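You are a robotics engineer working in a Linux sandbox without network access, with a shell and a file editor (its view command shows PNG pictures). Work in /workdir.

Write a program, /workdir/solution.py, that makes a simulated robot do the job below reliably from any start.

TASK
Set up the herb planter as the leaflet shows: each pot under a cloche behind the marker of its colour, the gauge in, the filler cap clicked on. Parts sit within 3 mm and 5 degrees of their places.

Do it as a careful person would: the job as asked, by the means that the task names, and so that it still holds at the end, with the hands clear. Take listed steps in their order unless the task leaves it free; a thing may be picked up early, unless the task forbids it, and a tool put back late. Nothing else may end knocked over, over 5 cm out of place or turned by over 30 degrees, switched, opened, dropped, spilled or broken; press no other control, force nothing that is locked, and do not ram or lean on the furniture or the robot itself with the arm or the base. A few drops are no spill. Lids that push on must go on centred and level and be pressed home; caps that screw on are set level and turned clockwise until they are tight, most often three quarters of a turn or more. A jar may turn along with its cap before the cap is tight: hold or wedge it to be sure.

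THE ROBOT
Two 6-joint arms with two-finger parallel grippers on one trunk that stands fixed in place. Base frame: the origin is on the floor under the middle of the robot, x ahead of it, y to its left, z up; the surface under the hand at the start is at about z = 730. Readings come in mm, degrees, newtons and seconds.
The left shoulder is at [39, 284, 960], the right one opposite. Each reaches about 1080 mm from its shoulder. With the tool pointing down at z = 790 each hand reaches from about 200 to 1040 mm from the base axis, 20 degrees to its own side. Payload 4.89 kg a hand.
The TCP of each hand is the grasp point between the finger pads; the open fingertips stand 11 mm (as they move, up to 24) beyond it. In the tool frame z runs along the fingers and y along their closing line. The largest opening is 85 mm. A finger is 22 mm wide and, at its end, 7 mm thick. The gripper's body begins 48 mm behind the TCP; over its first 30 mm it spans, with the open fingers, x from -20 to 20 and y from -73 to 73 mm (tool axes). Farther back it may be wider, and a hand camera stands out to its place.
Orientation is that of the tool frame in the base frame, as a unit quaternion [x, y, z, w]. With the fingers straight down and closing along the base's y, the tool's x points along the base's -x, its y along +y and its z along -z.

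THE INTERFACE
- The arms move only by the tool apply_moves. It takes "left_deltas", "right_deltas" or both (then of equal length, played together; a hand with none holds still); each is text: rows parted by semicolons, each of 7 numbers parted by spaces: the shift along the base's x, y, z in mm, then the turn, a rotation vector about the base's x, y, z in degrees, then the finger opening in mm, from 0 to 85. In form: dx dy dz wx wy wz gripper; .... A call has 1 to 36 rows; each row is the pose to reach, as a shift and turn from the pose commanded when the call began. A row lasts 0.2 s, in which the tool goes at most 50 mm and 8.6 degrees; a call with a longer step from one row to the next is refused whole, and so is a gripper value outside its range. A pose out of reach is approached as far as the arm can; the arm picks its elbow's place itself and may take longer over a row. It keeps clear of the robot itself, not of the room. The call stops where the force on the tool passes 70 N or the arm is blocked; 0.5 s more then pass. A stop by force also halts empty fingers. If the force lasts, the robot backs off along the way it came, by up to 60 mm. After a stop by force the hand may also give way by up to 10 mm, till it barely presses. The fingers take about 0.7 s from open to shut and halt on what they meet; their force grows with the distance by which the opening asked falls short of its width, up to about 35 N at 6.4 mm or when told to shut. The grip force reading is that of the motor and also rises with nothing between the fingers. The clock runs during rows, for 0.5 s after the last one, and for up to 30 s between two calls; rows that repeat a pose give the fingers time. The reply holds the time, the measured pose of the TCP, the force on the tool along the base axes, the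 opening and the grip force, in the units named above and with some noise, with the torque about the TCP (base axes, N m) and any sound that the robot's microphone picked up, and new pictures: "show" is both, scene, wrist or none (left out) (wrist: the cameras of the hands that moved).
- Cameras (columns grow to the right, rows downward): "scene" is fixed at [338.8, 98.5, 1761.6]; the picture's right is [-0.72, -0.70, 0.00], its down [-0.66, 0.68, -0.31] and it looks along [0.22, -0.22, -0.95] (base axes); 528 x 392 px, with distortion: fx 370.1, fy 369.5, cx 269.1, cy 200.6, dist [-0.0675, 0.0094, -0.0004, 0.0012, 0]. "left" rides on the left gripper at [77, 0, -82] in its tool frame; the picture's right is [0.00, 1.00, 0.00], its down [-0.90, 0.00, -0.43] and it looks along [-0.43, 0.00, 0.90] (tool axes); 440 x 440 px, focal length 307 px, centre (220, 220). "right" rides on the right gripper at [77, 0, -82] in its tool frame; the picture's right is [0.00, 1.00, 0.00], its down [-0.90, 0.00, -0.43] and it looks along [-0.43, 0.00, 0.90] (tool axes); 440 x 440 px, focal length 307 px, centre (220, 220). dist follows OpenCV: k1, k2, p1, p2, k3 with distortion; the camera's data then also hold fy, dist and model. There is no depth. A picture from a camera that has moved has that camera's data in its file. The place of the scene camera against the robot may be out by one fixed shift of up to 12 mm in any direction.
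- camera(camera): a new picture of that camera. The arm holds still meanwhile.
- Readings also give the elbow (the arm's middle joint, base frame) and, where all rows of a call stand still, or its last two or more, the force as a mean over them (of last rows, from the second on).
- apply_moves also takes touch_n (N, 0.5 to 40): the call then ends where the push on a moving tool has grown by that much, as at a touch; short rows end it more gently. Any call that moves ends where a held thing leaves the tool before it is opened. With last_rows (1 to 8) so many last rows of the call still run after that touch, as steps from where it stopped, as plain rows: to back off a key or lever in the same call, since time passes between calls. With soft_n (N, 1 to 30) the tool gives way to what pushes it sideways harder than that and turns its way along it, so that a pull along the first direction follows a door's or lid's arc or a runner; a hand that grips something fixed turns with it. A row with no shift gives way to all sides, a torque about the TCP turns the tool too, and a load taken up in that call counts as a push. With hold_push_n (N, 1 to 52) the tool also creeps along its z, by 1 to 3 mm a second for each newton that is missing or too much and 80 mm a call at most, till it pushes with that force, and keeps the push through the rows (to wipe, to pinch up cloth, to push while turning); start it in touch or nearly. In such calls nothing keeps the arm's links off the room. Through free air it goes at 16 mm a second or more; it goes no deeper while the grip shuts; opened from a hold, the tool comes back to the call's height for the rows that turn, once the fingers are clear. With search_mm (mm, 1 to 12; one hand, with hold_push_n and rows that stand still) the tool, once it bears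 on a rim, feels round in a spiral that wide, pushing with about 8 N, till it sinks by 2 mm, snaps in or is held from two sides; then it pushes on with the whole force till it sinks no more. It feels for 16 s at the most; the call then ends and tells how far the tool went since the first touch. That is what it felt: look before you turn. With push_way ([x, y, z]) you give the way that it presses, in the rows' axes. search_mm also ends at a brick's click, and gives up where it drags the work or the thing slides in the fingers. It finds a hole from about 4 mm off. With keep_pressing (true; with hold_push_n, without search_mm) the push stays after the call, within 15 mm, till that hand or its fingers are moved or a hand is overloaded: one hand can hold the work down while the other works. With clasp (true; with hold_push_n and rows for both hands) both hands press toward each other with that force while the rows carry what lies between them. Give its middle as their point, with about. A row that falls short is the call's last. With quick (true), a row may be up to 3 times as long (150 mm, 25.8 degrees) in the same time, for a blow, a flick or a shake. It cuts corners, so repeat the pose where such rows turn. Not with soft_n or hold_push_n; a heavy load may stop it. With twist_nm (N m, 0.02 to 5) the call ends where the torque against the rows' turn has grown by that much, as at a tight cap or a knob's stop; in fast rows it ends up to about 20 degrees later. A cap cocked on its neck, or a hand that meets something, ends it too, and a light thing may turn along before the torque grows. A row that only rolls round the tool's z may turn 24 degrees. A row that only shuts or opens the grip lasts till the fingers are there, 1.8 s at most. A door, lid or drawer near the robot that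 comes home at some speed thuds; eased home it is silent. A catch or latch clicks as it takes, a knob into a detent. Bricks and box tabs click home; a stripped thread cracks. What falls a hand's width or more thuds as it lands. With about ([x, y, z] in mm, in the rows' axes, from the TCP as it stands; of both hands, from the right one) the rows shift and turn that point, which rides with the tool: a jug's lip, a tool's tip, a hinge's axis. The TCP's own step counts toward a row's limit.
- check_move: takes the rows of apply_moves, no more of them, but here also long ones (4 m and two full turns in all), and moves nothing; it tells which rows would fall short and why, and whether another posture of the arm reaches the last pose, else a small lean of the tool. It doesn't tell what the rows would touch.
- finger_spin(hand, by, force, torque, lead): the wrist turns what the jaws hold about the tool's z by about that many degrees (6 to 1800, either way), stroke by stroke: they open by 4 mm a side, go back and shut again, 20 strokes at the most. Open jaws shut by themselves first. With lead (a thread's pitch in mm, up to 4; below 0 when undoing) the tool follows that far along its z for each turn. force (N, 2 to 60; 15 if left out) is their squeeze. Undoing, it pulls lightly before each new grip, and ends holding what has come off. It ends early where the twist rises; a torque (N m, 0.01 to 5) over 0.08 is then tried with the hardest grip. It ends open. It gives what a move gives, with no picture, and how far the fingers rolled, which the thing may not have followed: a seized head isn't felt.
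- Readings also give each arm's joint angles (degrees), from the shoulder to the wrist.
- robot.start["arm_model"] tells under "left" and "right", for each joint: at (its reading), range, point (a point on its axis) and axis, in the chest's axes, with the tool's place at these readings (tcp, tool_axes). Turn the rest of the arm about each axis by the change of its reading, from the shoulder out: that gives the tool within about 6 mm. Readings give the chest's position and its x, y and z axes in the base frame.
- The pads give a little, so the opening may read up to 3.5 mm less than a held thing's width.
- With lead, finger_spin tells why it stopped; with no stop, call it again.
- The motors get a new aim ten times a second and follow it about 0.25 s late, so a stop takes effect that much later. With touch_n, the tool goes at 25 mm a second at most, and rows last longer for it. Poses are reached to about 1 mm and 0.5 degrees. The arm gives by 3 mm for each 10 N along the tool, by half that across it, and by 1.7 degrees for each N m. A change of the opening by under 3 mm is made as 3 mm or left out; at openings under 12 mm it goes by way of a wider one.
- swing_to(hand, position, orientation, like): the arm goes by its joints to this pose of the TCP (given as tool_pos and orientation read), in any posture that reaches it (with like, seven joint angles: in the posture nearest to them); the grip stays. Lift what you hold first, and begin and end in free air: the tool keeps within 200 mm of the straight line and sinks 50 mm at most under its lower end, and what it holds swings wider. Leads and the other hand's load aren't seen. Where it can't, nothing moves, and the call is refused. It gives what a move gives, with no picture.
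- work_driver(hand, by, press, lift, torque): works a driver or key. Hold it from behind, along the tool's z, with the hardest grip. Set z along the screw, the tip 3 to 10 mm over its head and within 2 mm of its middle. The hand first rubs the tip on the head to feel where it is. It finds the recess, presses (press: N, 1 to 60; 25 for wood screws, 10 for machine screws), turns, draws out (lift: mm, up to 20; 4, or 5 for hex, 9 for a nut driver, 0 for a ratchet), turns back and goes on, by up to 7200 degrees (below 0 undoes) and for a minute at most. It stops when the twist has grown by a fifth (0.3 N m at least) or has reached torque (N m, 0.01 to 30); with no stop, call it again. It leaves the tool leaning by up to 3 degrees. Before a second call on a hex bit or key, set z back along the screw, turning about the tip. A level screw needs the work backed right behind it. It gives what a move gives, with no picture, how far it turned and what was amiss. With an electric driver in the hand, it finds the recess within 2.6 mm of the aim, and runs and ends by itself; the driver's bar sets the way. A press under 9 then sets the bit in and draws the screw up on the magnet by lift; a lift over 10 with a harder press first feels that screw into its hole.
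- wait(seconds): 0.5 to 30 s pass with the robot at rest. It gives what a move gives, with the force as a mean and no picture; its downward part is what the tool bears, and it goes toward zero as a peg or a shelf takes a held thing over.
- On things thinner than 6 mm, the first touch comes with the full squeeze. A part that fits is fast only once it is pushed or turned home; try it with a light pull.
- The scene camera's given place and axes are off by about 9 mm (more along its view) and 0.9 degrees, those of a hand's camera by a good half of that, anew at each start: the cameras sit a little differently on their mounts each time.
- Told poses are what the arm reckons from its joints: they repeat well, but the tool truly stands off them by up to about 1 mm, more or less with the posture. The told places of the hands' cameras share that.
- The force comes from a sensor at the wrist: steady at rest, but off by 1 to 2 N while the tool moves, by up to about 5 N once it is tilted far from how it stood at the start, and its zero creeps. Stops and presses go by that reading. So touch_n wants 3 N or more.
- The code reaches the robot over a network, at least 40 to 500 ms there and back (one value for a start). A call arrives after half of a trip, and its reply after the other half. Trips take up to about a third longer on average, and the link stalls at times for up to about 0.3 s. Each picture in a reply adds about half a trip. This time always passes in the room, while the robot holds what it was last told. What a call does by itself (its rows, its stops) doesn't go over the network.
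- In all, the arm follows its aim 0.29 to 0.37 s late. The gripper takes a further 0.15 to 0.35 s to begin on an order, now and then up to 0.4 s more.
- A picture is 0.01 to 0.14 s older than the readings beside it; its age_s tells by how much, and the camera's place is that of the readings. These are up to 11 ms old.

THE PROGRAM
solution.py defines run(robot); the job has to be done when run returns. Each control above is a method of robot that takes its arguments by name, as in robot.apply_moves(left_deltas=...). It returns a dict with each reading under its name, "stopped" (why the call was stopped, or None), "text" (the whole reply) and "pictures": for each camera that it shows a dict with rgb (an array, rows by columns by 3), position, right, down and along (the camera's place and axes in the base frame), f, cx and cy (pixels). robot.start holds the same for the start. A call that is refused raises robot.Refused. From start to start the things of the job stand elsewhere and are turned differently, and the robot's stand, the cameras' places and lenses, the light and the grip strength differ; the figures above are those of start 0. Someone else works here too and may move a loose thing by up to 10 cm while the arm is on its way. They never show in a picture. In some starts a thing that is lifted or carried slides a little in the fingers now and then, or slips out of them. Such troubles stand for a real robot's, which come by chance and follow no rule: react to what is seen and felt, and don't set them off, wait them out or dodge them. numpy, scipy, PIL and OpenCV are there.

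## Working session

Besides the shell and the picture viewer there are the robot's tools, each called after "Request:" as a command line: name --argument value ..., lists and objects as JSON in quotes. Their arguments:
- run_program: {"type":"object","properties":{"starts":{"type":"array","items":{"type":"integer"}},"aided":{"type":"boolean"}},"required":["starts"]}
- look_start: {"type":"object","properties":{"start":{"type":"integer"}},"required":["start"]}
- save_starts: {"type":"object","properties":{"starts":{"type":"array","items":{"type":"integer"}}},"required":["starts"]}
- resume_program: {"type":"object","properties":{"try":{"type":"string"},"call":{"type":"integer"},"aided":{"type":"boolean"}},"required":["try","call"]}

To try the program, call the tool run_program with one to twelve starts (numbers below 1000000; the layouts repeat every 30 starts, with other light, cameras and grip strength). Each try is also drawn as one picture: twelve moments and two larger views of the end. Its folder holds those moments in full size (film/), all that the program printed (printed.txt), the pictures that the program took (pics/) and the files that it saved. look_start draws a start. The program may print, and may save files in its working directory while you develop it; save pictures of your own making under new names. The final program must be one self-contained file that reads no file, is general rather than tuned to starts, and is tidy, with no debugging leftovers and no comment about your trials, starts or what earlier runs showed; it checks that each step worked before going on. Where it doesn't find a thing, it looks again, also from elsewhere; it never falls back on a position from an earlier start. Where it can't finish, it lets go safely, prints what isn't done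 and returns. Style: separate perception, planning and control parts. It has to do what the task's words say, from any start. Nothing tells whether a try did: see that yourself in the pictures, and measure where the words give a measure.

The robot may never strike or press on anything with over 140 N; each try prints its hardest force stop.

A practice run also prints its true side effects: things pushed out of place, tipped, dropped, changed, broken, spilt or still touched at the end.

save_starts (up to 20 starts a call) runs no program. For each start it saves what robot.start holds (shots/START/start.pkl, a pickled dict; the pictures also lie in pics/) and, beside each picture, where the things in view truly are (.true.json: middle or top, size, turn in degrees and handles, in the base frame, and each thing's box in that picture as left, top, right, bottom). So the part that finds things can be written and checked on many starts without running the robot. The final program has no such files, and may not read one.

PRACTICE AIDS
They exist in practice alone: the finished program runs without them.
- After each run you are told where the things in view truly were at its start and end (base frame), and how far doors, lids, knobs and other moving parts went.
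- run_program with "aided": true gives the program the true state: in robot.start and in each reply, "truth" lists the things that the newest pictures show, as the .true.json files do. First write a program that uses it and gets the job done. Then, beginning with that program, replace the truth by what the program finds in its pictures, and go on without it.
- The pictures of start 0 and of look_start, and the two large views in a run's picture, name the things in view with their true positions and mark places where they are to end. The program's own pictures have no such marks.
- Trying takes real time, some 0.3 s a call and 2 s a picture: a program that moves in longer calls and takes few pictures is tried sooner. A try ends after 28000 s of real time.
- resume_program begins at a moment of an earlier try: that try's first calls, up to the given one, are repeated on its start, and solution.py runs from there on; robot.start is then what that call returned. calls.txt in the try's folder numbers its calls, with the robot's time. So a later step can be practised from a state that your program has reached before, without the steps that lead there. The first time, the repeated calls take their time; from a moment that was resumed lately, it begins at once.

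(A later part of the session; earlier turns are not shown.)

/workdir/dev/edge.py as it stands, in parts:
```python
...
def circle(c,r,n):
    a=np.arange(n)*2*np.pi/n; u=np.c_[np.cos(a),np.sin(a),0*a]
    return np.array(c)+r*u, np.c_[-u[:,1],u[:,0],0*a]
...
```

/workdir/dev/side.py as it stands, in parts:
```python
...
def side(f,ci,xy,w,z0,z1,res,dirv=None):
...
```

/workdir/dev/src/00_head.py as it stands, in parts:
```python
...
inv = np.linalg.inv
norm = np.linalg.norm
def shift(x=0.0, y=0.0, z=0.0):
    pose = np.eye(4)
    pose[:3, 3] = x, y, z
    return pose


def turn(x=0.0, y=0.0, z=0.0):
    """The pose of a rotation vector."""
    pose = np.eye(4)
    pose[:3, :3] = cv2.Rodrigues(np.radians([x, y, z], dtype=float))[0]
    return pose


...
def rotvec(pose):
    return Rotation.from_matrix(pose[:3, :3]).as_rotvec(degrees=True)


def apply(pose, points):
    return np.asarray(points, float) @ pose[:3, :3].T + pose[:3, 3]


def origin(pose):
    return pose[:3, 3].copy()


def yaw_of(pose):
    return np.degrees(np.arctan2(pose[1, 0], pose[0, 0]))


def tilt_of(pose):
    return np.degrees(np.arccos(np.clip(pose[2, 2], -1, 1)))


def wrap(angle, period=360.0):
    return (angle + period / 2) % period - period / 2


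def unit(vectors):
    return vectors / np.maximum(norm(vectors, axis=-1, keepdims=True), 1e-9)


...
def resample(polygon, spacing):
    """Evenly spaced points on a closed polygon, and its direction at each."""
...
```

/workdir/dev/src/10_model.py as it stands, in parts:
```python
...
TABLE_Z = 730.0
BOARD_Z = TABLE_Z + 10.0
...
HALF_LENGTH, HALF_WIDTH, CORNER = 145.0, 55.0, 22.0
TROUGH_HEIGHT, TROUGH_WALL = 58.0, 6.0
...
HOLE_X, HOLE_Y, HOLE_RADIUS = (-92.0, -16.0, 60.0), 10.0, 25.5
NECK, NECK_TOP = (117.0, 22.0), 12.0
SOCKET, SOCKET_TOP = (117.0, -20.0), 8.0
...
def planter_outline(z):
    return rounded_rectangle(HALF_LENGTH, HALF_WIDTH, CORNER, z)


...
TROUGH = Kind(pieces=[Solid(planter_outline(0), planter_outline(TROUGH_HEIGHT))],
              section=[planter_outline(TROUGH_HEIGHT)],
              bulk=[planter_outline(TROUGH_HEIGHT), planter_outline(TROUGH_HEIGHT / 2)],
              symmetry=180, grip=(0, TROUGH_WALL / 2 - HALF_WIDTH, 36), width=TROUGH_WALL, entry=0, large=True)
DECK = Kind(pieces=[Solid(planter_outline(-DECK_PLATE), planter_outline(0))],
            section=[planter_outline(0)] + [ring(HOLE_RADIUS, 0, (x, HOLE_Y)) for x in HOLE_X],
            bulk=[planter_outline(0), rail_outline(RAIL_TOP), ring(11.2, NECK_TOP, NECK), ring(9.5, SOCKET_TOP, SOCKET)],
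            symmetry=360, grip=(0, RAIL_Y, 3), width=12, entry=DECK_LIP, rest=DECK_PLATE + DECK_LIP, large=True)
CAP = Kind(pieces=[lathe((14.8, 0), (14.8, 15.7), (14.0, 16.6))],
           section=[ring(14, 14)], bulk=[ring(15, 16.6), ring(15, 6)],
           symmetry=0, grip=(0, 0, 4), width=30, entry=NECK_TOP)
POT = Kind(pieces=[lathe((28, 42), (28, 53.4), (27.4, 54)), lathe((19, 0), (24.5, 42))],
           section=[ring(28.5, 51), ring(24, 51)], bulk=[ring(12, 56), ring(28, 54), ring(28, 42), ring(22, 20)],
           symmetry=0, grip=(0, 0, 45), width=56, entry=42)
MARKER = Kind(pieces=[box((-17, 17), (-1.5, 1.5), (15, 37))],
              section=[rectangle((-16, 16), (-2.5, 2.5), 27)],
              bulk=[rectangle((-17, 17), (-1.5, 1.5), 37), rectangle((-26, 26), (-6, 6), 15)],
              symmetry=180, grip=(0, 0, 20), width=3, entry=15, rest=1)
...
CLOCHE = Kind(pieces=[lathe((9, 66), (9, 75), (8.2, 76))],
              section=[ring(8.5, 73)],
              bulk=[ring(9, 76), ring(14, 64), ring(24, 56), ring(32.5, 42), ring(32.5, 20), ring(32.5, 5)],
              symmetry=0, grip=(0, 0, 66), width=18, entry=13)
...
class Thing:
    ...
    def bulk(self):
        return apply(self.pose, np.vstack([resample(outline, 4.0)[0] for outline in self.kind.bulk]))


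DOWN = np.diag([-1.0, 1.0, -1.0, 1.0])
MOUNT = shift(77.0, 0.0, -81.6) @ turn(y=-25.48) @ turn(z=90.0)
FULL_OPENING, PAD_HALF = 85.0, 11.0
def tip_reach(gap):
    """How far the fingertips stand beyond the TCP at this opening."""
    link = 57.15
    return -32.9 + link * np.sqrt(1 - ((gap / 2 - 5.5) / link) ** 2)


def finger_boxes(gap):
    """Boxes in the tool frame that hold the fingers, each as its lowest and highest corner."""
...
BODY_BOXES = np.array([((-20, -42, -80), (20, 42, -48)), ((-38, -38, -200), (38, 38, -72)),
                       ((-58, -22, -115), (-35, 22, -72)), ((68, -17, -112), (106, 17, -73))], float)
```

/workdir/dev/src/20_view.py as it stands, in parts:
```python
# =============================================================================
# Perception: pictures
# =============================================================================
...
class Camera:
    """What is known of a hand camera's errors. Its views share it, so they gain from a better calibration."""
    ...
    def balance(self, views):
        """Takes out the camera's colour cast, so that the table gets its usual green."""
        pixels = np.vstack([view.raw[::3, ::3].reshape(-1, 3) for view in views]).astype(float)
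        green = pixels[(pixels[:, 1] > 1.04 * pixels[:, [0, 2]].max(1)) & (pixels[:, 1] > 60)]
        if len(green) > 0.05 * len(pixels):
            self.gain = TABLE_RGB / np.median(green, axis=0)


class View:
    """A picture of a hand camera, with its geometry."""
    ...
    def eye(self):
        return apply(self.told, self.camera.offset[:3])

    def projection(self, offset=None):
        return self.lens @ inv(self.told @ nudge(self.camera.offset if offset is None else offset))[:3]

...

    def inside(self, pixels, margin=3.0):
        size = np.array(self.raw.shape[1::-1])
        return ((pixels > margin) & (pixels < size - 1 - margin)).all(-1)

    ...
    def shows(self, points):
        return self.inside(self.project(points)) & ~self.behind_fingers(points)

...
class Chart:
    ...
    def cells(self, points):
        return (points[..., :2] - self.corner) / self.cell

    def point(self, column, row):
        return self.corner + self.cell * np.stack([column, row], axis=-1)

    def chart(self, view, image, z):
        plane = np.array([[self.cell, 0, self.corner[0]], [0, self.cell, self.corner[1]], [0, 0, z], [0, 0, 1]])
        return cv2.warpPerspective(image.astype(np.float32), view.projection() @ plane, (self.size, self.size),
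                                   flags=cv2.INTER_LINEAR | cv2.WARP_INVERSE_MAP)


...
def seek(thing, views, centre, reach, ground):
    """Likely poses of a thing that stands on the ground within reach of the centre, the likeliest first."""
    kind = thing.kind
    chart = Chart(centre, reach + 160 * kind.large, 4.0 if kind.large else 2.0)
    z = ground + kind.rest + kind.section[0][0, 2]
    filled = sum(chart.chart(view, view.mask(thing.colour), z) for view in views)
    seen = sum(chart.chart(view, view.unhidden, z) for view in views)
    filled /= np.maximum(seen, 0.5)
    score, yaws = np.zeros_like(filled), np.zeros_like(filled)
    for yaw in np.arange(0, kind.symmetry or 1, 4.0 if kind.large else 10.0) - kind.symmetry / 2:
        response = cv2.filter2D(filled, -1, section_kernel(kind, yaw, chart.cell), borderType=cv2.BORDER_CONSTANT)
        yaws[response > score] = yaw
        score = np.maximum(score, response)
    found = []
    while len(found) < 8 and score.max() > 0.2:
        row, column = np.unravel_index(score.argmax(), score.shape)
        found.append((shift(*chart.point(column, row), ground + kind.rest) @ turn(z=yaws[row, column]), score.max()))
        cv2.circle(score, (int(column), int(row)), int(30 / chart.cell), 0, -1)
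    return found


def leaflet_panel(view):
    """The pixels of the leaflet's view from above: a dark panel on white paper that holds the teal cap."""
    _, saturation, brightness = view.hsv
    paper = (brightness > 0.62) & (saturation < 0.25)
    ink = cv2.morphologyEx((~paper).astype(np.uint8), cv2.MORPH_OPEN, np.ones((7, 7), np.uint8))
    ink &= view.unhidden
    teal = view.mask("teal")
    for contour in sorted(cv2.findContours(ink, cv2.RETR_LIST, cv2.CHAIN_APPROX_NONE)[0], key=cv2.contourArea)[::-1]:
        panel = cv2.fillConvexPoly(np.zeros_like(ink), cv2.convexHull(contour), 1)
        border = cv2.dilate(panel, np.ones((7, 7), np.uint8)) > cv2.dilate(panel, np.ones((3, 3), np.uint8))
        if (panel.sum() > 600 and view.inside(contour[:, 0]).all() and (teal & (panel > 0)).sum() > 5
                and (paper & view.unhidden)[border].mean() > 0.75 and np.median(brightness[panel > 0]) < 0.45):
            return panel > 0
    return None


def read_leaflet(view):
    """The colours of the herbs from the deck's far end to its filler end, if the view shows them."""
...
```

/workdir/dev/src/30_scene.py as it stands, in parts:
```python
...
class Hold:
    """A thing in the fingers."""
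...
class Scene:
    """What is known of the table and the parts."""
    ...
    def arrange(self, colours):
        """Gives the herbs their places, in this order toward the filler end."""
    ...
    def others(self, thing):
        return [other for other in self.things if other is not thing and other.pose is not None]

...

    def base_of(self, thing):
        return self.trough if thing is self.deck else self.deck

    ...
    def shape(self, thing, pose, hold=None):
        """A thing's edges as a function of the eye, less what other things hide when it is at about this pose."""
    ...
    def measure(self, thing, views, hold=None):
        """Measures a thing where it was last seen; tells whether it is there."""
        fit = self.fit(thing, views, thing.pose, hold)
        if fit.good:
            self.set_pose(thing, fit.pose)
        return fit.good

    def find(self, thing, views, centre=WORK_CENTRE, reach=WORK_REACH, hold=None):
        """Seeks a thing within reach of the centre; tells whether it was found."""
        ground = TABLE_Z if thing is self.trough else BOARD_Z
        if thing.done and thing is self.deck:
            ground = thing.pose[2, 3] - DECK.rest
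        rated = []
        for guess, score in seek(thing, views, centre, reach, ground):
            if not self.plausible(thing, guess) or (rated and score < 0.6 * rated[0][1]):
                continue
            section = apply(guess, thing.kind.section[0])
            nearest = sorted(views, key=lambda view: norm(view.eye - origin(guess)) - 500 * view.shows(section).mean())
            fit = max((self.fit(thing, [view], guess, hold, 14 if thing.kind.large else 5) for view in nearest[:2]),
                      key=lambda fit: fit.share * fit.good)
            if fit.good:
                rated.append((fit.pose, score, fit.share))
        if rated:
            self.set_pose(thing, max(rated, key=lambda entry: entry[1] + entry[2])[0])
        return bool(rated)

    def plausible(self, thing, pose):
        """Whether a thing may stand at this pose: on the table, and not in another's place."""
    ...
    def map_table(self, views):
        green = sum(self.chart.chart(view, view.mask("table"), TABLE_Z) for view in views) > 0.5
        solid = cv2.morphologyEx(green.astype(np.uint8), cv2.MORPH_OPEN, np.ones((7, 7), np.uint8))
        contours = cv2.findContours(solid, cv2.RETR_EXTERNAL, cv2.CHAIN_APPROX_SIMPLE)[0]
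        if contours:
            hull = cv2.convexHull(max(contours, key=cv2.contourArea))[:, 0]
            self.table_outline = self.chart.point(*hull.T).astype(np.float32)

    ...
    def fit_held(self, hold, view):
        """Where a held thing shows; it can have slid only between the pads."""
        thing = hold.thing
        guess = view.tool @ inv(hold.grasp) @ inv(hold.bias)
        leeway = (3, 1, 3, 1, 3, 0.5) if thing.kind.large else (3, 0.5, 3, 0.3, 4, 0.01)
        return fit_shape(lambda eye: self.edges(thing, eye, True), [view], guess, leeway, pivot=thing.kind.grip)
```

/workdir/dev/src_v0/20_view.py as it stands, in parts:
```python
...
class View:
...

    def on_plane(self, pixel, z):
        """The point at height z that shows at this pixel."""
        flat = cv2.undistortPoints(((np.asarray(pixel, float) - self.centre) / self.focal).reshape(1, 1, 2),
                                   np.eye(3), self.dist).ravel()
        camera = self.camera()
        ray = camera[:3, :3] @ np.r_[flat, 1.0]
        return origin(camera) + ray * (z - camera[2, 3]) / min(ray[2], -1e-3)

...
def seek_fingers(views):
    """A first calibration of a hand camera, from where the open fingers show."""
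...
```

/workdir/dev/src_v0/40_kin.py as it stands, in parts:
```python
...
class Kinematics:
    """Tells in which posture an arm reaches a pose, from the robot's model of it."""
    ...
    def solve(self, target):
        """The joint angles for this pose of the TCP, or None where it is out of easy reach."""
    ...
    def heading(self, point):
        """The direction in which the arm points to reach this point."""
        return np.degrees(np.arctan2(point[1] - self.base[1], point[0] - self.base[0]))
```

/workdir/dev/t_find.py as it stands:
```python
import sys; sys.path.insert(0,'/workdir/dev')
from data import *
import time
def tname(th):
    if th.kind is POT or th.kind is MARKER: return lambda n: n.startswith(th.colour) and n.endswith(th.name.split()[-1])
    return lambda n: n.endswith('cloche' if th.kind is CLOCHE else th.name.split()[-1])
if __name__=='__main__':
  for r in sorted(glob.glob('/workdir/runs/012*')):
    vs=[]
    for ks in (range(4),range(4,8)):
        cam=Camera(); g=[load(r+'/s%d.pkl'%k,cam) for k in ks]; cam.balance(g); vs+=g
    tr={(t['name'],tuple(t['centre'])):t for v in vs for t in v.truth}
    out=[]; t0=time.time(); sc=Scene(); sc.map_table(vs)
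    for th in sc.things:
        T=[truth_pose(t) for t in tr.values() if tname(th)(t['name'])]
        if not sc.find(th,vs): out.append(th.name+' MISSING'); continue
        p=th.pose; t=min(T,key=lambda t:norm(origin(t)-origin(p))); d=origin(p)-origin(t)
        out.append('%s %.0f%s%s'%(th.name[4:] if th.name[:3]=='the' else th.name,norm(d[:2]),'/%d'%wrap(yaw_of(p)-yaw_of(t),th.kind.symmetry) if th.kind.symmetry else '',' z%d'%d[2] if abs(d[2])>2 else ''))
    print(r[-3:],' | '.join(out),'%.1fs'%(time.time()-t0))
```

```bash
cd /workdir; python3 - <<'E'
s=open('dev/src/20_view.py').read()
old=s[s.index("    found = []\n    while len(found)"):s.index("def leaflet_panel")]
new='''    while score.max() > 0.2:
        row, column = np.unravel_index(score.argmax(), score.shape)
        yield shift(*chart.point(column, row), ground + kind.rest) @ turn(z=yaws[row, column]), score.max()
        cv2.circle(score, (int(column), int(row)), int(30 / chart.cell), 0, -1)


'''
s=s.replace(old,new)
s=s.replace('''    """Likely poses of a thing that stands on the ground within reach of the centre, the likeliest first."""''','''    """Yields likely poses of a thing that stands on the ground near the centre, each with a score, the best first."""''')
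open('dev/src/20_view.py','w').write(s)
s=open('dev/src/30_scene.py').read()
s=s.replace('''        for guess, score in seek(thing, views, centre, reach, ground):
            if not self.plausible(thing, guess) or (rated and score < 0.6 * rated[0][1]):
                continue
''','''        guesses = (entry for entry in seek(thing, views, centre, reach, ground) if self.plausible(thing, entry[0]))
        for guess, score in itertools.islice(guesses, 5):
            if rated and score < 0.6 * rated[0][1]:
                break
''')
open('dev/src/30_scene.py','w').write(s)
E
cat > dev/src/50_plan.py <<'E'
SIDE_SIGN = {"left": 1.0, "right": -1.0}
TRAVEL_Z = 930.0        # the empty hand passes over everything at this height of the TCP
TROUGH_LIFT = 18.0
WORK_SITE = (420.0, -20.0)


def park_pose(side):
    return shift(420, 570 * SIDE_SIGN[side], 1020) @ DOWN


def survey_poses(side, round_number):
    """Four poses from which a hand sees its half of the table; each round gives other ones."""
    ahead, aside = ((0, 0), (90, -90), (-60, 110))[round_number % 3]
    inner, outer = (-40, 230) if side == "left" else (-310, -590)
    stations = [(350, outer, 0), (650, outer, -12), (630, inner, -12), (350, inner, 0)]
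    return [shift(x + ahead, y + aside, 1070) @ turn(y=pitch) @ DOWN for x, y, pitch in stations]


def facing_pose(point, distance, pitch):
    """The pose at which a hand's camera sees a point from the robot's side, clear of the fingers."""
    tool = turn(y=pitch) @ DOWN
    camera = tool @ MOUNT @ turn(x=8)
    return shift(*(point - distance * camera[:3, 2] - origin(camera))) @ tool


def at_height(pose, z):
    return shift(z=z - pose[2, 3]) @ pose


def within_reach(kinematics, pose):
    """The pose, drawn toward the arm's base as far as it takes to reach it."""
    inward = unit((kinematics.base - origin(pose)) * [1, 1, 0])
    for distance in range(0, 300, 15):
        if kinematics.solve(shift(*(distance * inward)) @ pose) is not None:
            return shift(*(distance * inward)) @ pose
    return pose


def clearance(tool, gap, obstacles):
    """How far the hand at this pose stays from the obstacles."""
    local = apply(inv(tool), obstacles)
    local = local[norm(local - [0, 0, -50], axis=1) < 170][:, None]
    boxes = np.vstack([finger_boxes(gap), BODY_BOXES])
    return norm(np.maximum(np.maximum(boxes[:, 0] - local, local - boxes[:, 1]), 0), axis=2).min(initial=99)


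def hand_cost(kinematics, tool, gap, obstacles):
    """Lower for a hand pose with more room and a wrist nearer to the middle of its range."""
    room = clearance(tool, gap, obstacles)
    roll = wrap(yaw_of(tool @ DOWN) - kinematics.heading(origin(tool)))
    return np.inf if room < 1.5 else 3 * max(0.0, 12 - room) + 0.03 * abs(roll)


def cheapest_in_reach(options):
    """Of options that are each a cost, an arm's kinematics, its poses and a result, the best result in reach."""
    for cost, kinematics, poses, result in sorted(options, key=lambda option: option[0]):
        if cost < np.inf and all(kinematics.solve(pose) is not None for pose in poses):
            return result
    return None


def carry_height(kind, obstacles):
    """The height of a carried thing's frame at which it passes over the obstacles."""
    return max(obstacles[:, 2].max(), BOARD_Z + 60) + 14 + kind.rest


def grasp_pose(kind, flip, lean):
    """The tool's pose in the frame of a part that it holds, leaning about its closing line."""
    contact = 5.0
    rise = contact + 0.7 * PAD_HALF * abs(np.sin(np.radians(lean)))
    return (shift(*kind.grip) @ shift(z=rise) @ turn(z=flip) @ turn(y=lean)
            @ shift(z=tip_reach(kind.width) - contact) @ DOWN)


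@dataclass
class Grip:
    spin: float         # the turn of the thing's frame, within its symmetry, that the grasp refers to
    grasp: np.ndarray
    opening: float


def plan_grip(kinematics, thing, obstacles, goal=None):
    """How this arm takes a thing, such that it also reaches the goal, if one is given; None if it cannot."""
    kind = thing.kind
    spins = np.arange(0, 360, kind.symmetry or 15) if kind is not MARKER else [0]
    lift = TROUGH_LIFT if kind is TROUGH else carry_height(kind, obstacles) - thing.pose[2, 3]
    options = []
    for spin, flip, lean, spare in itertools.product(spins, (0, 180) if kind.symmetry else (0,),
                                                     (0, -7, -14, -21, -28, 14), (24, 12)):
        grip = Grip(spin, grasp_pose(kind, flip, lean), min(FULL_OPENING, kind.width + spare))
        tool = thing.pose @ turn(z=spin) @ grip.grasp
        poses = [tool, shift(z=max(lift, 55)) @ tool] + ([] if goal is None else [goal @ turn(z=spin) @ grip.grasp])
        cost = hand_cost(kinematics, tool, grip.opening, obstacles) + 0.5 * abs(lean) + 0.5 * (24 - spare)
        options.append((cost, kinematics, poses, grip))
    return cheapest_in_reach(options)


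def plan_spin(kinematics, hold, seat, obstacles):
    """The turn about its axis with which a held thing best goes into its seat; None if the arm cannot."""
    kind = hold.thing.kind
    lift = carry_height(kind, obstacles) - seat[2, 3]
    dislike = {0: 0, 180: 0, 90: 6, 270: 6} if not kind.symmetry else {0: 0, 180: 30}
    options = []
    for spin in dislike:
        tool = seat @ turn(z=spin) @ hold.grasp
        cost = hand_cost(kinematics, tool, kind.width + 10, obstacles) + dislike[spin]
        options.append((cost, kinematics, [tool, shift(z=lift) @ tool], spin))
    return cheapest_in_reach(options)


class TroughPlanner:
    """Finds a free place for the trough, square in front of the robot, and a way to it over the bare table."""

    def __init__(self, chart, room):
        self.chart, self.room = chart, room
        self.outline = resample(planter_outline(0), 25.0)[0]

    def crowding(self, state, wanted):
        """How far the trough at this x, y and yaw falls short of the wanted room."""
        points = apply(shift(*state[:2]) @ turn(z=state[2]), self.outline)
        columns, rows = np.clip(self.chart.cells(points).round(), 0, self.chart.size - 1).astype(int).T
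        return max(0.0, wanted - self.room[rows, columns].min())

    def site(self, arms):
        """The pose of the site, with the deck's rail toward the robot."""
        states = itertools.product(np.arange(320, 700, 10), np.arange(-200, 120, 20), [-90])
        for state in sorted(states, key=lambda s: 20 * self.crowding(s, 65) + norm(np.subtract(s[:2], WORK_SITE))):
            pose = shift(*state[:2], TABLE_Z) @ turn(z=state[2])
            ends = [at_height(shift(*apply(pose, (x, 0, 0))) @ DOWN, z)
                    for x in (-HALF_LENGTH, HALF_LENGTH) for z in (TROUGH_HEIGHT + TABLE_Z, 1000)]
            if all(kinematics.solve(end) is not None for kinematics in arms for end in ends):
                return pose if self.crowding(state, 10) == 0 else None
        return None

    def route(self, kinematics, start, site, grasp):
        """The trough's poses along the way with the most room, or None where the arm cannot follow any."""
        first = np.r_[start[:2, 3], yaw_of(start)]
        options = []
        for turning in wrap(yaw_of(site) - first[2], 180) + np.array([-180, 0, 180]):
            last = np.r_[site[:2, 3], first[2] + turning]
            for back, aside, share in itertools.product((0, 40, 80), (-60, -30, 0, 30, 60), (0, 0.25, 0.5, 0.75, 1)):
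                loose = first + (-back, aside, share * turning)
                for bend in (0, 0.5, 1):
                    drawn = np.array([last[0], loose[1], loose[2] + bend * (last[2] - loose[2])])
                    states = [first, loose, drawn, last]
                    way = np.vstack([np.linspace(a, b, 6)[1:] for a, b in zip(states, states[1:])])
                    cost = (sum(self.crowding(state, 45) ** 2 for state in way)
                            + 2 * abs(turning) + norm(np.diff(states, axis=0)[:, :2], axis=1).sum())
                    poses = [shift(x, y, TABLE_Z + TROUGH_LIFT) @ turn(z=yaw) for x, y, yaw in states[1:]]
                    options.append((cost, kinematics, [pose @ grasp for pose in poses], poses))
        return cheapest_in_reach(options)
E
cat > dev/src/60_arm.py <<'E'
# =============================================================================
# Control: an arm
# =============================================================================

class Setback(Exception):
    """A step did not go as it should; the message tells how."""


class Arm:
    """One arm with its gripper and camera."""
    TOUCH_N = 4.0

    def __init__(self, robot, side):
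        self.robot, self.side = robot, side
        self.kinematics = Kinematics(robot.start, side)
        self.camera = Camera()
        self.opening = FULL_OPENING
        self.hold = None
        self.heard = ""
        self._read(robot.start)

    def _read(self, reply):
        self.pose = shift(*reply[self.side + "_tool_pos"])
        self.pose[:3, :3] = Rotation.from_quat(reply[self.side + "_orientation"]).as_matrix()
        self.gap = float(reply[self.side + "_finger_gap"])
        self.force = np.array(reply.get(self.side + "_mean force", reply[self.side + "_contact_force"]), float)
        self.joints = np.array(reply[self.side + "_joint angles"], float)[self.kinematics.used]
        self.heard += " " + str(reply.get("heard", ""))
        return reply

    def send(self, rows, **options):
        """Plays rows of a shift and a turn; tells whether a touch ended them."""
        text = "; ".join(" ".join("%.3f" % value for value in (*row, self.opening)) for row in rows)
        stopped = self._read(self.robot.apply_moves(**{self.side + "_deltas": text}, **options))["stopped"]
        if stopped and "left the tool" in stopped:
            raise Setback("it slipped out of the fingers")
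        if stopped and not options:
            raise Setback(stopped)
        return bool(stopped)

    def look(self):
        return View(self.robot.camera(camera=self.side)["pictures"][self.side], self.camera, self.gap)

    def move(self, target, step=40.0):
        """Goes to a pose in a straight line, rolling the way that the wrist allows."""
        start = self.pose
        travel = origin(target) - origin(start)
        yaw = wrap(yaw_of(target @ inv(start)))
        goal = self.kinematics.solve(target) if abs(yaw) > 45 else None
        if goal is not None:
            swing = (goal[0] - self.joints[0]) * self.kinematics.axes[0][2]
            roll = (goal[5] - self.joints[5]) * np.sign(self.kinematics.axes[5][2])
            yaw += 360 * round((swing + roll - yaw) / 360)
        lean = rotvec(turn(z=-yaw) @ target @ inv(start))
        count = int(np.ceil(1.3 * max(norm(travel) / step, (abs(yaw) + norm(lean)) / min(8.0, step / 4), 0.1)))
        shares = np.interp(np.arange(1, count + 1) / count, (0, 0.15, 0.85, 1), (0, 0.06, 0.94, 1))
        done = 0.0
        for begin in range(0, count, 20):
            base = turn(z=done * yaw) @ turn(*(done * lean))
            rows = [np.r_[(share - done) * travel, rotvec(turn(z=share * yaw) @ turn(*(share * lean)) @ inv(base))]
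                    for share in shares[begin:begin + 20]]
            done = shares[begin:begin + 20][-1]
            self.send(rows + rows[-1:] * int(done == 1.0))

    def is_at(self, target, tolerance):
        return (norm(origin(target) - origin(self.pose)) < tolerance
                and norm(rotvec(target @ inv(self.pose))) < tolerance)

    def travel(self, target, height=TRAVEL_Z, step=40.0):
        """Goes to a pose by way of this height at least."""
        rise, over = (at_height(pose, max(height, pose[2, 3])) for pose in (self.pose, target))
        for pose in (rise, over, target):
            if not self.is_at(pose, 2.0):
                self.move(pose, step)

    def settle(self, target):
        """Goes to a pose close by and takes out what the arm misses it by."""
        for _ in range(3):
            if not self.is_at(target, 0.25):
                self.move(target, step=15.0)

    def slide(self, travel, step=10.0, **options):
        """Shifts the tool from where it is commanded to be; tells whether a touch ended that."""
        count = max(1, int(np.ceil(norm(travel) / step)))
        for begin in range(0, count, 34):
            rows = [np.r_[np.multiply(travel, (k + 1) / count), 0, 0, 0] for k in range(min(34, count - begin))]
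            if self.send(rows + rows[-1:], **options):
                return True
        return False

    def lower(self, depth, step):
        """Goes straight down; tells whether a touch ended that."""
        return self.slide((0, 0, -depth), step, touch_n=self.TOUCH_N)

    def grip(self, opening):
        self.opening = float(np.clip(opening, 0, FULL_OPENING))
        self.send([np.zeros(6)] * 3)
E
cat > dev/src/70_job.py <<'E'
# =============================================================================
# Control: the job
# =============================================================================

class Job:
    TRIES = 5

    def __init__(self, robot):
        self.robot = robot
        self.arms = [Arm(robot, side) for side in SIDE_SIGN]
        self.scene = Scene()
        self.surveys = 0
        self.site = None

    # ---- the whole ----

    def run(self):
        scene = self.scene
        for arm in self.arms:
            view = View(self.robot.start["pictures"][arm.side], arm.camera, arm.gap)
            seek_fingers(view)
        self.views = self.survey()
        for thing in scene.things:
            scene.find(thing, self.views)
        self.study_leaflet(self.views)
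        if not self.attempt(scene.trough, self.draw_trough) or not self.attempt(scene.deck, self.put_in):
            return
        for part in scene.parts:
            self.attempt(part, self.put_in)

    def attempt(self, thing, step):
        for _ in range(self.TRIES):
            try:
                step(thing)
                return True
            except Setback as setback:
                print(f"{thing.name}: {setback}")
                self.let_go()
        return False

    def let_go(self):
        for arm in self.arms:
            if arm.hold is not None:
                arm.hold = None
                arm.grip(min(FULL_OPENING, arm.gap + 20))
                arm.move(at_height(arm.pose, max(TRAVEL_Z, arm.pose[2, 3])))

    def finish(self):
        self.let_go()
        for arm in self.arms:
            self.park(arm)
        for thing in self.scene.things:
            if not thing.done:
                print(f"Not done: {thing.name} is not in its place.")

    def park(self, arm):
        if not arm.is_at(park_pose(arm.side), 5.0):
            arm.move(at_height(arm.pose, max(TRAVEL_Z, arm.pose[2, 3])))
            arm.opening = FULL_OPENING
            arm.travel(park_pose(arm.side))

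    def make_way_for(self, arm):
        for other in self.arms:
            if other is not arm:
                self.park(other)

    # ---- looking ----

    def look_from(self, arm, pose):
        arm.travel(within_reach(arm.kinematics, pose))
        return arm.look()

    def survey(self):
        """Views of the whole table, from other places each time."""
        views = []
        for arm in self.arms:
            self.make_way_for(arm)
            arm.opening = FULL_OPENING
            own = [self.look_from(arm, pose) for pose in survey_poses(arm.side, self.surveys)]
            if self.surveys == 0:
                arm.camera.balance(own)
            views += own
        self.surveys += 1
        if self.scene.table_outline is None:
            self.scene.map_table(views)
        return views

    def study_leaflet(self, views):
        """Takes the order of the herbs from the leaflet's view from above."""
        for attempt in range(3):
            for view in self.survey() if attempt else views:
                panel = leaflet_panel(view)
                if panel is None:
                    continue
                middle = view.on_plane(np.argwhere(panel).mean(0)[::-1], TABLE_Z + 40)
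                arm = min(self.arms, key=lambda arm: norm(arm.kinematics.base - middle))
                self.make_way_for(arm)
                colours = read_leaflet(self.look_from(arm, facing_pose(middle, 330, -15))) or read_leaflet(view)
                if colours:
                    self.scene.arrange(colours)
                    return
        print("The leaflet could not be read; the pots are only matched to their markers.")

    def calibrate(self, arm):
        """Calibrates an arm's camera on the deck, which it sees from three sides."""
        deck = self.scene.deck
        self.make_way_for(arm)
        arm.opening = FULL_OPENING
        views = []
        for roll in (-85, 85, 0):
            yaw = arm.kinematics.heading(origin(deck.pose)) + roll
            pose = shift(*origin(deck.pose)) @ shift(z=150) @ turn(z=yaw) @ DOWN
            arm.travel(within_reach(arm.kinematics, pose), pose[2, 3])
            views.append(arm.look())
        self.locate(deck, views[-1:])
        before = arm.camera.offset
        if calibrate(views, self.scene.shape(deck, deck.pose), deck.pose) < 0.7:
            arm.camera.offset = before
            raise Setback("the views of the deck do not agree")
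        arm.camera.calibrated = True
        self.scene.measure(deck, views)

    def locate(self, thing, views, hold=None):
        """Measures a thing in new views, at or near where it was; tells how far off that it is."""
        before = origin(thing.pose)
        if not (self.scene.measure(thing, views, hold) or self.scene.find(thing, views[-1:], before, 130, hold)):
            raise Lost(thing)
        return norm(origin(thing.pose) - before)

    def search(self, thing):
        """Seeks a lost thing, first around where it was, then all over the table."""
        if thing.pose is not None:
            last = origin(thing.pose)
            arm = min(self.arms, key=lambda arm: norm((arm.kinematics.base - last)[:2]))
            self.make_way_for(arm)
            arm.opening = FULL_OPENING
            views = [self.look_from(arm, shift(last[0] - 30, last[1] + aside, 1000) @ DOWN) for aside in (-60, 60)]
            if self.scene.find(thing, views, last, 220):
                return
        if not self.scene.find(thing, self.survey()):
            raise Setback("it is nowhere to be seen")

    # ---- taking ----

    def choose_arm(self, thing, goal):
        obstacles = self.scene.obstacles(thing)
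        for arm in sorted(self.arms, key=lambda arm: norm((arm.kinematics.base - origin(thing.pose))[:2])):
            if plan_grip(arm.kinematics, thing, obstacles, goal) is not None:
                return arm
        raise Setback("no hand can get at it")

    def aim(self, arm, thing, goal):
        """Brings the open hand over a thing, measures it from there and returns the grasp."""
        scene, views = self.scene, []
        for _ in range(6):
            grip = plan_grip(arm.kinematics, thing, scene.obstacles(thing), goal)
            if grip is None:
                raise Setback("the hand cannot get at it")
            thing.pose = thing.pose @ turn(z=grip.spin)
            above = shift(z=55) @ thing.pose @ grip.grasp
            if views:
                arm.opening = grip.opening
                arm.travel(above, TRAVEL_Z if norm((origin(above) - origin(arm.pose))[:2]) > 30 else above[2, 3])
                views.append(arm.look())
            else:
                arm.opening = FULL_OPENING
                views.append(self.look_from(arm, overview_pose(thing, grip.grasp)))
            if self.locate(thing, views[-2:]) > 6.0:
                views = views[-1:]
            elif len(views) > 1:
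                return grip.grasp
            for other in scene.neighbours(thing, views[-1]):
                scene.measure(other, views[-1:]) or scene.find(other, views[-1:], origin(other.pose), 130)
        raise Setback("it does not stay in one place")

    def pick(self, arm, thing, goal=None):
        kind = thing.kind
        grasp = self.aim(arm, thing, goal)
        target = thing.pose @ grasp
        arm.settle(at_height(target, arm.pose[2, 3]))
        if arm.lower(arm.pose[2, 3] - target[2, 3], 4.0):
            arm.slide((0, 0, 60))
            raise Setback("a finger met something on the way down")
        arm.settle(target)
        opening = arm.opening
        arm.grip(0)
        view = arm.look()
        pose = thing.pose if kind.large else thing.pose @ shift(y=(inv(thing.pose) @ view.tool)[1, 3])
        hold = Hold(thing, inv(pose) @ view.tool, np.eye(4), thing.pose)
        fit = self.scene.fit_held(hold, view)
        if not -3.5 < arm.gap - kind.width < 2.0 or arm.gap < 1.0:
            gap = arm.gap
            arm.grip(opening)
            arm.slide((0, 0, 60))
            raise Setback(f"the fingers shut to {gap:.0f} mm")
        if fit.good and kind.large:
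            hold.grasp = inv(fit.pose) @ view.tool
        elif fit.good:
            hold.bias = inv(fit.pose) @ pose
        arm.hold, thing.pose, thing.done = hold, None, False
        return hold

    def release(self, arm, pose):
        """Lets go of a thing that now stands at this pose, and rises."""
        thing = arm.hold.thing
        arm.hold, thing.pose = None, pose
        arm.grip(max(14.0, thing.kind.width + 9))
        arm.slide((0, 0, 25), 6.0)
        arm.slide((0, 0, 50), 25.0)

    # ---- the steps ----

    def draw_trough(self, trough):
        """Carries the trough, low over the table, to where both arms reach all of it."""
        planner = TroughPlanner(self.scene.chart, self.scene.room(self.views))
        site = planner.site([arm.kinematics for arm in self.arms])
        if site is None:
            raise Setback("there is no free place for it")
        arm = self.choose_arm(trough, None)
        self.make_way_for(arm)
        hold = self.pick(arm, trough)
        route = planner.route(arm.kinematics, hold.home, site, hold.grasp)
        arm.slide((0, 0, TROUGH_LIFT), 5.0)
        for pose in route:
            arm.move(pose @ hold.grasp, 25.0)
        arm.lower(TROUGH_LIFT + 1, 2.0)
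        self.release(arm, site)
        trough.done = True

    def watch(self, arm, hold, base):
        """Measures both the held thing and the part that takes it."""
        view = arm.look()
        fit = self.scene.fit_held(hold, view)
        if fit.good:
            hold.grasp = inv(fit.pose @ hold.bias) @ view.tool
        return self.locate(base, [view], hold)

    def put_in(self, thing):
        """Takes a part and puts it into its seat."""
        scene, kind = self.scene, thing.kind
        base = scene.base_of(thing)
        goal = base.pose @ thing.place if thing is scene.deck else None
        arm = self.choose_arm(thing, goal)
        if not arm.camera.calibrated:
            self.calibrate(arm)
        self.make_way_for(arm)
        hold = self.pick(arm, thing, goal)
        obstacles = scene.obstacles(thing)
        spin = 0 if thing is scene.deck else plan_spin(arm.kinematics, hold, base.pose @ thing.place, obstacles)
        if spin is None:
            raise Setback("the hand cannot get at its seat")

        def seat():
            return base.pose @ thing.place @ turn(z=spin)

        def tool_over(height, aside=0.0):
            return seat() @ shift(y=aside, z=height) @ hold.grasp

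        def height():
            return (inv(seat()) @ arm.pose @ inv(hold.grasp))[2, 3]

        high = carry_height(kind, obstacles) - seat()[2, 3]
        aside = 115.0 if thing is scene.deck else 0.0
        arm.slide((0, 0, 32), 5.0)
        arm.travel(tool_over(high, aside), tool_over(high)[2, 3], 30.0)
        self.watch(arm, hold, base)
        arm.move(tool_over(high), 20.0)
        for attempt in range(3):
            arm.move(tool_over(kind.entry + 8), 15.0)
            if thing is not scene.deck:
                self.watch(arm, hold, base)
            arm.settle(tool_over(kind.entry + 3))
            if not arm.lower(8, 1.0) and not (height() > 5 and arm.lower(height() - 3, 2.5)):
                arm.lower(height() + 1.5, 1.0)
            if height() < 2.5:
                break
        else:
            raise Setback("it does not go into its seat")
        arm.heard = ""
        self.release(arm, seat())
        thing.done = True
        if thing is scene.cap:
            self.press_cap(arm)
        self.check(arm, thing)

    def press_cap(self, arm):
        """Presses on the cap with the shut fingers till it snaps on."""
        cap = self.scene.cap
        arm.grip(0)
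        arm.move(cap.pose @ shift(z=CAP_TOP + tip_reach(0) + 5) @ DOWN, 15.0)
        unloaded = arm.force[2]
        arm.lower(10, 1.0)
        pushed = 0.0
        while "snap" not in arm.heard and arm.force[2] - unloaded < 52 and pushed < 24:
            arm.slide((0, 0, -3), 1.0)
            pushed += 3
        arm.slide((0, 0, pushed + 45), 8.0)
        if "snap" not in arm.heard:
            raise Setback("it did not snap on")

    def check(self, arm, thing):
        """Looks whether a part sits in its seat."""
        scene = self.scene
        base = scene.base_of(thing)
        arm.opening = FULL_OPENING
        arm.move(at_height(arm.pose, max(TRAVEL_Z, arm.pose[2, 3])))
        view = arm.look()
        if thing is scene.deck:
            self.locate(thing, [view])
            return
        self.locate(base, [view])
        fit = scene.fit(thing, [view], thing.pose)
        off = norm(origin(inv(base.pose @ thing.place) @ fit.pose))
        if not fit.good or off > 2.8:
            thing.done = False
            raise Setback("it does not sit in its seat")
        thing.pose = fit.pose


def run(robot):
    job = Job(robot)
    try:
        job.run()
    except (Setback, robot.Refused) as trouble:
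        print(f"Stopped early: {trouble}")
    job.finish()
E
python3 - <<'E'
s=open('/workdir/dev/src/70_job.py').read()
s=s.replace('''            except Setback as setback:
                print(f"{thing.name}: {setback}")
                self.let_go()
''','''            except Setback as setback:
                print(f"{thing.name}: {setback}")
                self.let_go()
                lost = getattr(setback, "thing", None)
''').replace('''        for _ in range(self.TRIES):
            try:
                step(thing)
''','''        lost = None
        for _ in range(self.TRIES):
            try:
                if lost is not None or thing.pose is None:
                    self.search(lost or thing)
                step(thing)
''').replace('''                arm.hold = None
                arm.grip(min''','''                arm.hold.thing.pose = arm.pose @ inv(arm.hold.grasp)
                arm.hold = None
                arm.grip(min''').replace('''class Job:
''','''class Lost(Setback):
    def __init__(self, thing):
        super().__init__(f"{thing.name} is not where it was")
        self.thing = thing


class Job:
''')
open('/workdir/dev/src/70_job.py','w').write(s)
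s=open('/workdir/dev/src/50_plan.py').read()
s=s.replace('''def within_reach(''','''def overview_pose(thing, grasp):
    """From where a thing and its neighbours are seen first; a marker is seen from the side."""
    if thing.kind is TROUGH:
        return at_height(thing.pose @ shift(y=-grasp[1, 3]) @ grasp, TRAVEL_Z)
    roll = -55 if thing.kind is MARKER else 0
    return at_height(thing.pose @ turn(z=roll) @ grasp, TRAVEL_Z - 40 * (thing.kind is MARKER))


def within_reach(''')
open('/workdir/dev/src/50_plan.py','w').write(s)
s=open('/workdir/dev/src/20_view.py').read()
s=s.replace('''    def inside(self''','''    def on_plane(self, pixel, z):
        """The point at height z that shows at this pixel."""
        ray = np.linalg.solve(self.projection()[:, :3], np.r_[pixel, 1.0])
        return self.eye + ray * (z - self.eye[2]) / ray[2]

    def inside(self''')
open('/workdir/dev/src/20_view.py','w').write(s)
s=open('/workdir/dev/src/10_model.py').read()
s=s.replace("NECK, NECK_TOP = (117.0, 22.0), 12.0","NECK, NECK_TOP, CAP_TOP = (117.0, 22.0), 12.0, 16.6")
open('/workdir/dev/src/10_model.py','w').write(s)
s=open('/workdir/dev/src/30_scene.py').read()
s=s.replace('''    def base_of(''','''    def neighbours(self, thing, view):
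        """The loose things near a thing that the view should show."""
        return [other for other in self.others(thing)
                if other.kind in (CAP, POT, CLOCHE) and not other.done and view.shows(other.bulk()).mean() > 0.8
                and norm(origin(other.pose) - origin(thing.pose)) < 200]

    def base_of(''')
open('/workdir/dev/src/30_scene.py','w').write(s)
E
cat > dev/rec.py <<'E'
# ---- dev only: recording ----
import pickle as _pk, time as _time, builtins as _bi
_N=[0]; _LOG=open('log.txt','w'); _T={'truth':None,'time':0,'calls':0}
def _log(*a): _bi.print('[%d %.0fs]'%(_T['calls'],_T['time']),*a,file=_LOG,flush=True)
def print(*a): _log('PRINT',*a); _bi.print(*a)
def P(T): return '(%.1f %.1f %.1f yaw %.1f tilt %.1f)'%(*T[:3,3],yaw_of(T),tilt_of(T))
def _look(self):
    o=self.robot.camera(camera=self.side); pic=o["pictures"][self.side]; _N[0]+=1; _T['calls']+=1
    _T['truth']=o.get('truth')
    h=self.hold
    _pk.dump(dict(pic=pic,mount=self.camera.offset.copy(),gain=self.camera.gain,gap=self.gap,side=self.side,truth=o.get('truth'),
        hold=h and (h.thing.name,h.grasp,h.bias),things=[(t.name,t.pose,t.done) for t in _T['job'].scene.things]),open('v%03d.pkl'%_N[0],'wb'))
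    v=View(pic,self.camera,self.gap); v.n=_N[0]; v.truth=o.get('truth'); _log('look v%03d'%v.n,self.side,P(self.pose@DOWN),'gap',self.gap)
    _changes(o.get('truth'))
    return v
Arm.look=_look
_SEEN={}
def _changes(tr):
    for t in tr or []:
        k=t['name']; c=np.array(t['centre']); old=_SEEN.setdefault(k,[])
        near=[o for o in old if norm(o[0]-c)<4 and abs(o[1]-t['tilt'])<4]
        if not near:
            if len(old)>=(3 if k=='cloche' else 1): _log('   TRUE',k,t['centre'],'yaw',t['yaw'],'tilt',t['tilt'])
            old.append((c,t['tilt']))
_read0=Arm._read
def _read(self,r):
    _read0(self,r); _T['time']=r['time']; _T['calls']+=1
    if r.get('stopped') or r.get('heard'): _log('   STOP' if r.get('stopped') else '   ',(r.get('stopped') or '')[:90],r.get('heard',''),P(self.pose@DOWN),self.force,'gap',self.gap)
    return r
Arm._read=_read
def _true(th,view,pose):
    if not getattr(view,'truth',None): return None
    key='cloche' if th.kind is CLOCHE else th.name.split()[-1]
    c=[t for t in view.truth if t['name'].endswith(key) and (th.kind not in (POT,MARKER) or t['name'].startswith(th.colour))]
    if not c: return None
    t=min(c,key=lambda t:norm(np.array(t['centre'])-origin(pose)))
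    mid=apply(pose,(0,0,2.5 if th.kind is DECK else t['size'][2]/2))
    return 'err %s'%(mid-t['centre']).round(1)+(' yaw %.1f'%wrap(yaw_of(pose)-t['yaw'],th.kind.symmetry) if th.kind.symmetry else '')+(' ttilt %d'%t['tilt'] if t['tilt'] else '')
_fit0=Scene.fit
def _fit(self,thing,views,guess,*a,**k):
    f=_fit0(self,thing,views,guess,*a,**k); _log('   fit',thing.name,[getattr(v,'n',0) for v in views],P(f.pose),'%.2f/%d'%(f.share,f.count),_true(thing,views[-1],f.pose) or ''); return f
Scene.fit=_fit
_fh0=Scene.fit_held
def _fh(self,hold,view):
    f=_fh0(self,hold,view); d=hold.grasp@inv(view.tool)@f.pose@hold.bias
    _log('   held',hold.thing.name,'change',origin(d).round(1),rotvec(d).round(1),'%.2f/%d'%(f.share,f.count),_true(hold.thing,view,f.pose@hold.bias) or ''); return f
Scene.fit_held=_fh
_init0=Job.__init__
def _init(self,robot): _T['job']=self; _T['calls']=-2; _init0(self,robot); _changes(robot.start.get('truth'))
Job.__init__=_init
_att0=Job.attempt
def _att(self,thing,*a): _log('=====',thing.name); return _att0(self,thing,*a)
Job.attempt=_att
_rel0=Job.release
def _rel(self,arm,pose,*a,**k):
    d=inv(pose)@arm.pose@inv(arm.hold.grasp); _log('   release at',origin(d).round(1),'tilt %.1f'%tilt_of(d),'F',arm.force); return _rel0(self,arm,pose,*a,**k)
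Job.release=_rel
E
dev/build.sh; python3 dev/t_find.py; dev/build.sh dev/rec.py
```

```text
101 trough 3/0 | deck 2/0 | filler cap 2 | red pot 3 | yellow pot 2 | blue pot 2 | red marker 1/1 | yellow marker 2/0 | blue marker 2/-1 | gauge 2 | cloche 1 4 | cloche 2 3 | cloche 3 2 6.7s
103 trough 3/0 | deck 2/0 | filler cap 2 | red pot 5 | yellow pot 3 | blue pot 3 | red marker 2/0 | yellow marker 3/0 | blue marker 1/0 | gauge 1 | cloche 1 4 | cloche 2 2 | cloche 3 3 6.2s
109 trough 2/0 | deck 1/0 | filler cap 2 | red pot 1 | yellow pot 2 | blue pot 1 | red marker 2/0 | yellow marker 1/0 | blue marker 1/1 | gauge 2 | cloche 1 1 | cloche 2 1 | cloche 3 0 6.7s
111 trough 1/0 | deck 0/0 | filler cap 0 | red pot 1 | yellow pot 1 | blue pot 1 | red marker 1/0 | yellow marker 2/3 | blue marker 0/0 | gauge 1 | cloche 1 1 | cloche 2 2 | cloche 3 1 6.3s
116 trough 0/0 | deck 3/0 | filler cap 4 | red pot 2 | yellow pot 0 | blue pot 2 | red marker 3/1 | yellow marker 4/0 | blue marker 3/1 | gauge 4 | cloche 1 0 | cloche 2 0 | cloche 3 0 5.9s
119 trough 3/0 | deck 1/0 | filler cap 1 | red pot 1 | yellow pot 1 | blue pot 1 | red marker 1/0 | yellow marker 1/2 | blue marker 0/0 | gauge 0 | cloche 1 0 | cloche 2 0 | cloche 3 1 6.8s
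122 trough 2/0 | deck 2/0 | filler cap 3 | red pot 5 | yellow pot 8 | blue pot 5 | red marker 2/0 | yellow marker 2/1 | blue marker 2/0 | gauge 2 | cloche 1 6 | cloche 2 4 | cloche 3 3 6.7s
125 trough 3/0 | deck 1/0 | filler cap 1 | red pot 7 | yellow pot 6 | blue pot 6 | red marker 1/-1 | yellow marker 1/0 | blue marker 1/1 | gauge 1 | cloche 1 5 | cloche 2 4 | cloche 3 6 6.1s
```

Request:
run_program --starts '[29]' --aided true

```text
start 29: the program ran to its end; ended at 1170 s after 723 calls; force stops 0; side effects: none; picture: runs/013_start29/film.png
truly, at the start (base frame, mm): planter trough middle [617.0, -211.0, 759.0], turned -166.0 degrees; planter deck middle [695.0, 0.0, 753.0], turned 0.0 degrees; red basil pot middle [790.0, -495.0, 768.0], turned -90.0 degrees; red basil marker middle [623.0, 122.0, 759.0], turned 0.0 degrees; cloche middle [600.0, -605.0, 778.0], turned -90.0 degrees; yellow chives pot middle [600.0, -495.0, 768.0], turned -90.0 degrees; yellow chives marker middle [668.0, 122.0, 759.0], turned 0.0 degrees; cloche middle [695.0, -605.0, 778.0], turned -90.0 degrees; blue parsley pot middle [703.0, -479.0, 768.0], turned 7.0 degrees; blue parsley marker middle [578.0, 122.0, 759.0], turned 0.0 degrees; cloche middle [790.0, -605.0, 778.0], turned -90.0 degrees; water gauge middle [735.0, 122.0, 783.0], turned -90.0 degrees; filler cap middle [805.0, 122.0, 748.0], turned -90.0 degrees; planter deck board middle [695.0, 50.0, 750.0], turned -90.0 degrees
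truly, at the end (base frame, mm): planter trough middle [419.0, -22.0, 759.0], turned 90.0 degrees; planter deck middle [419.0, -22.0, 794.0], turned -90.0 degrees; red basil pot middle [428.0, 71.0, 778.0], turned -89.0 degrees; red basil marker middle [377.0, 70.0, 811.0], turned -89.0 degrees; cloche middle [411.0, -78.0, 837.0], turned 11.0 degrees; yellow chives pot middle [429.0, -6.0, 778.0], turned -75.0 degrees; yellow chives marker middle [377.0, -6.0, 811.0], turned -89.0 degrees; cloche middle [428.0, 71.0, 830.0], turned 17.0 degrees; blue parsley pot middle [703.0, -481.0, 768.0], turned 8.0 degrees; blue parsley marker middle [378.0, -82.0, 811.0], turned -90.0 degrees; cloche middle [429.0, -5.0, 830.0], turned 14.0 degrees; water gauge middle [433.0, -93.0, 798.0], turned 165.0 degrees; filler cap middle [442.0, -138.0, 801.0], turned -164.0 degrees; herb pot board middle [695.0, -550.0, 735.0], turned -90.0 degrees
the deck: it does not go into its seat
the red pot: it does not sit in its seat
the red pot: the red pot is not where it was
the red pot: the red pot is not where it was
the red pot: the red pot is not where it was
the red pot: the red pot is not where it was
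the blue pot: the hand cannot get at its seat
the blue pot: the hand cannot get at its seat
the blue pot: the hand cannot get at its seat
the blue pot: the hand cannot get at its seat
the blue pot: the hand cannot get at its seat
the gauge: it does not go into its seat
the gauge: the gauge is not where it was
the gauge: the gauge is not where it was
the gauge: the gauge is not where it was
the gauge: the gauge is not where it was
cloche 1: it does not go into its seat
cloche 1: cloche 1 is not where it was
cloche 1: it is nowhere to be seen
cloche 1: cloche 1 is not where it was
cloche 1: it is nowhere to be seen
cloche 3: it does not go into its seat
cloche 3: cloche 3 is not where it was
cloche 3: no hand can get at it
cloche 3: no hand can get at it
cloche 3: no hand can get at it
Not done: the red pot is not in its place.
Not done: the blue pot is not in its place.
Not done: the gauge is not in its place.
Not done: cloche 1 is not in its place.
Not done: cloche 3 is not in its place.
```

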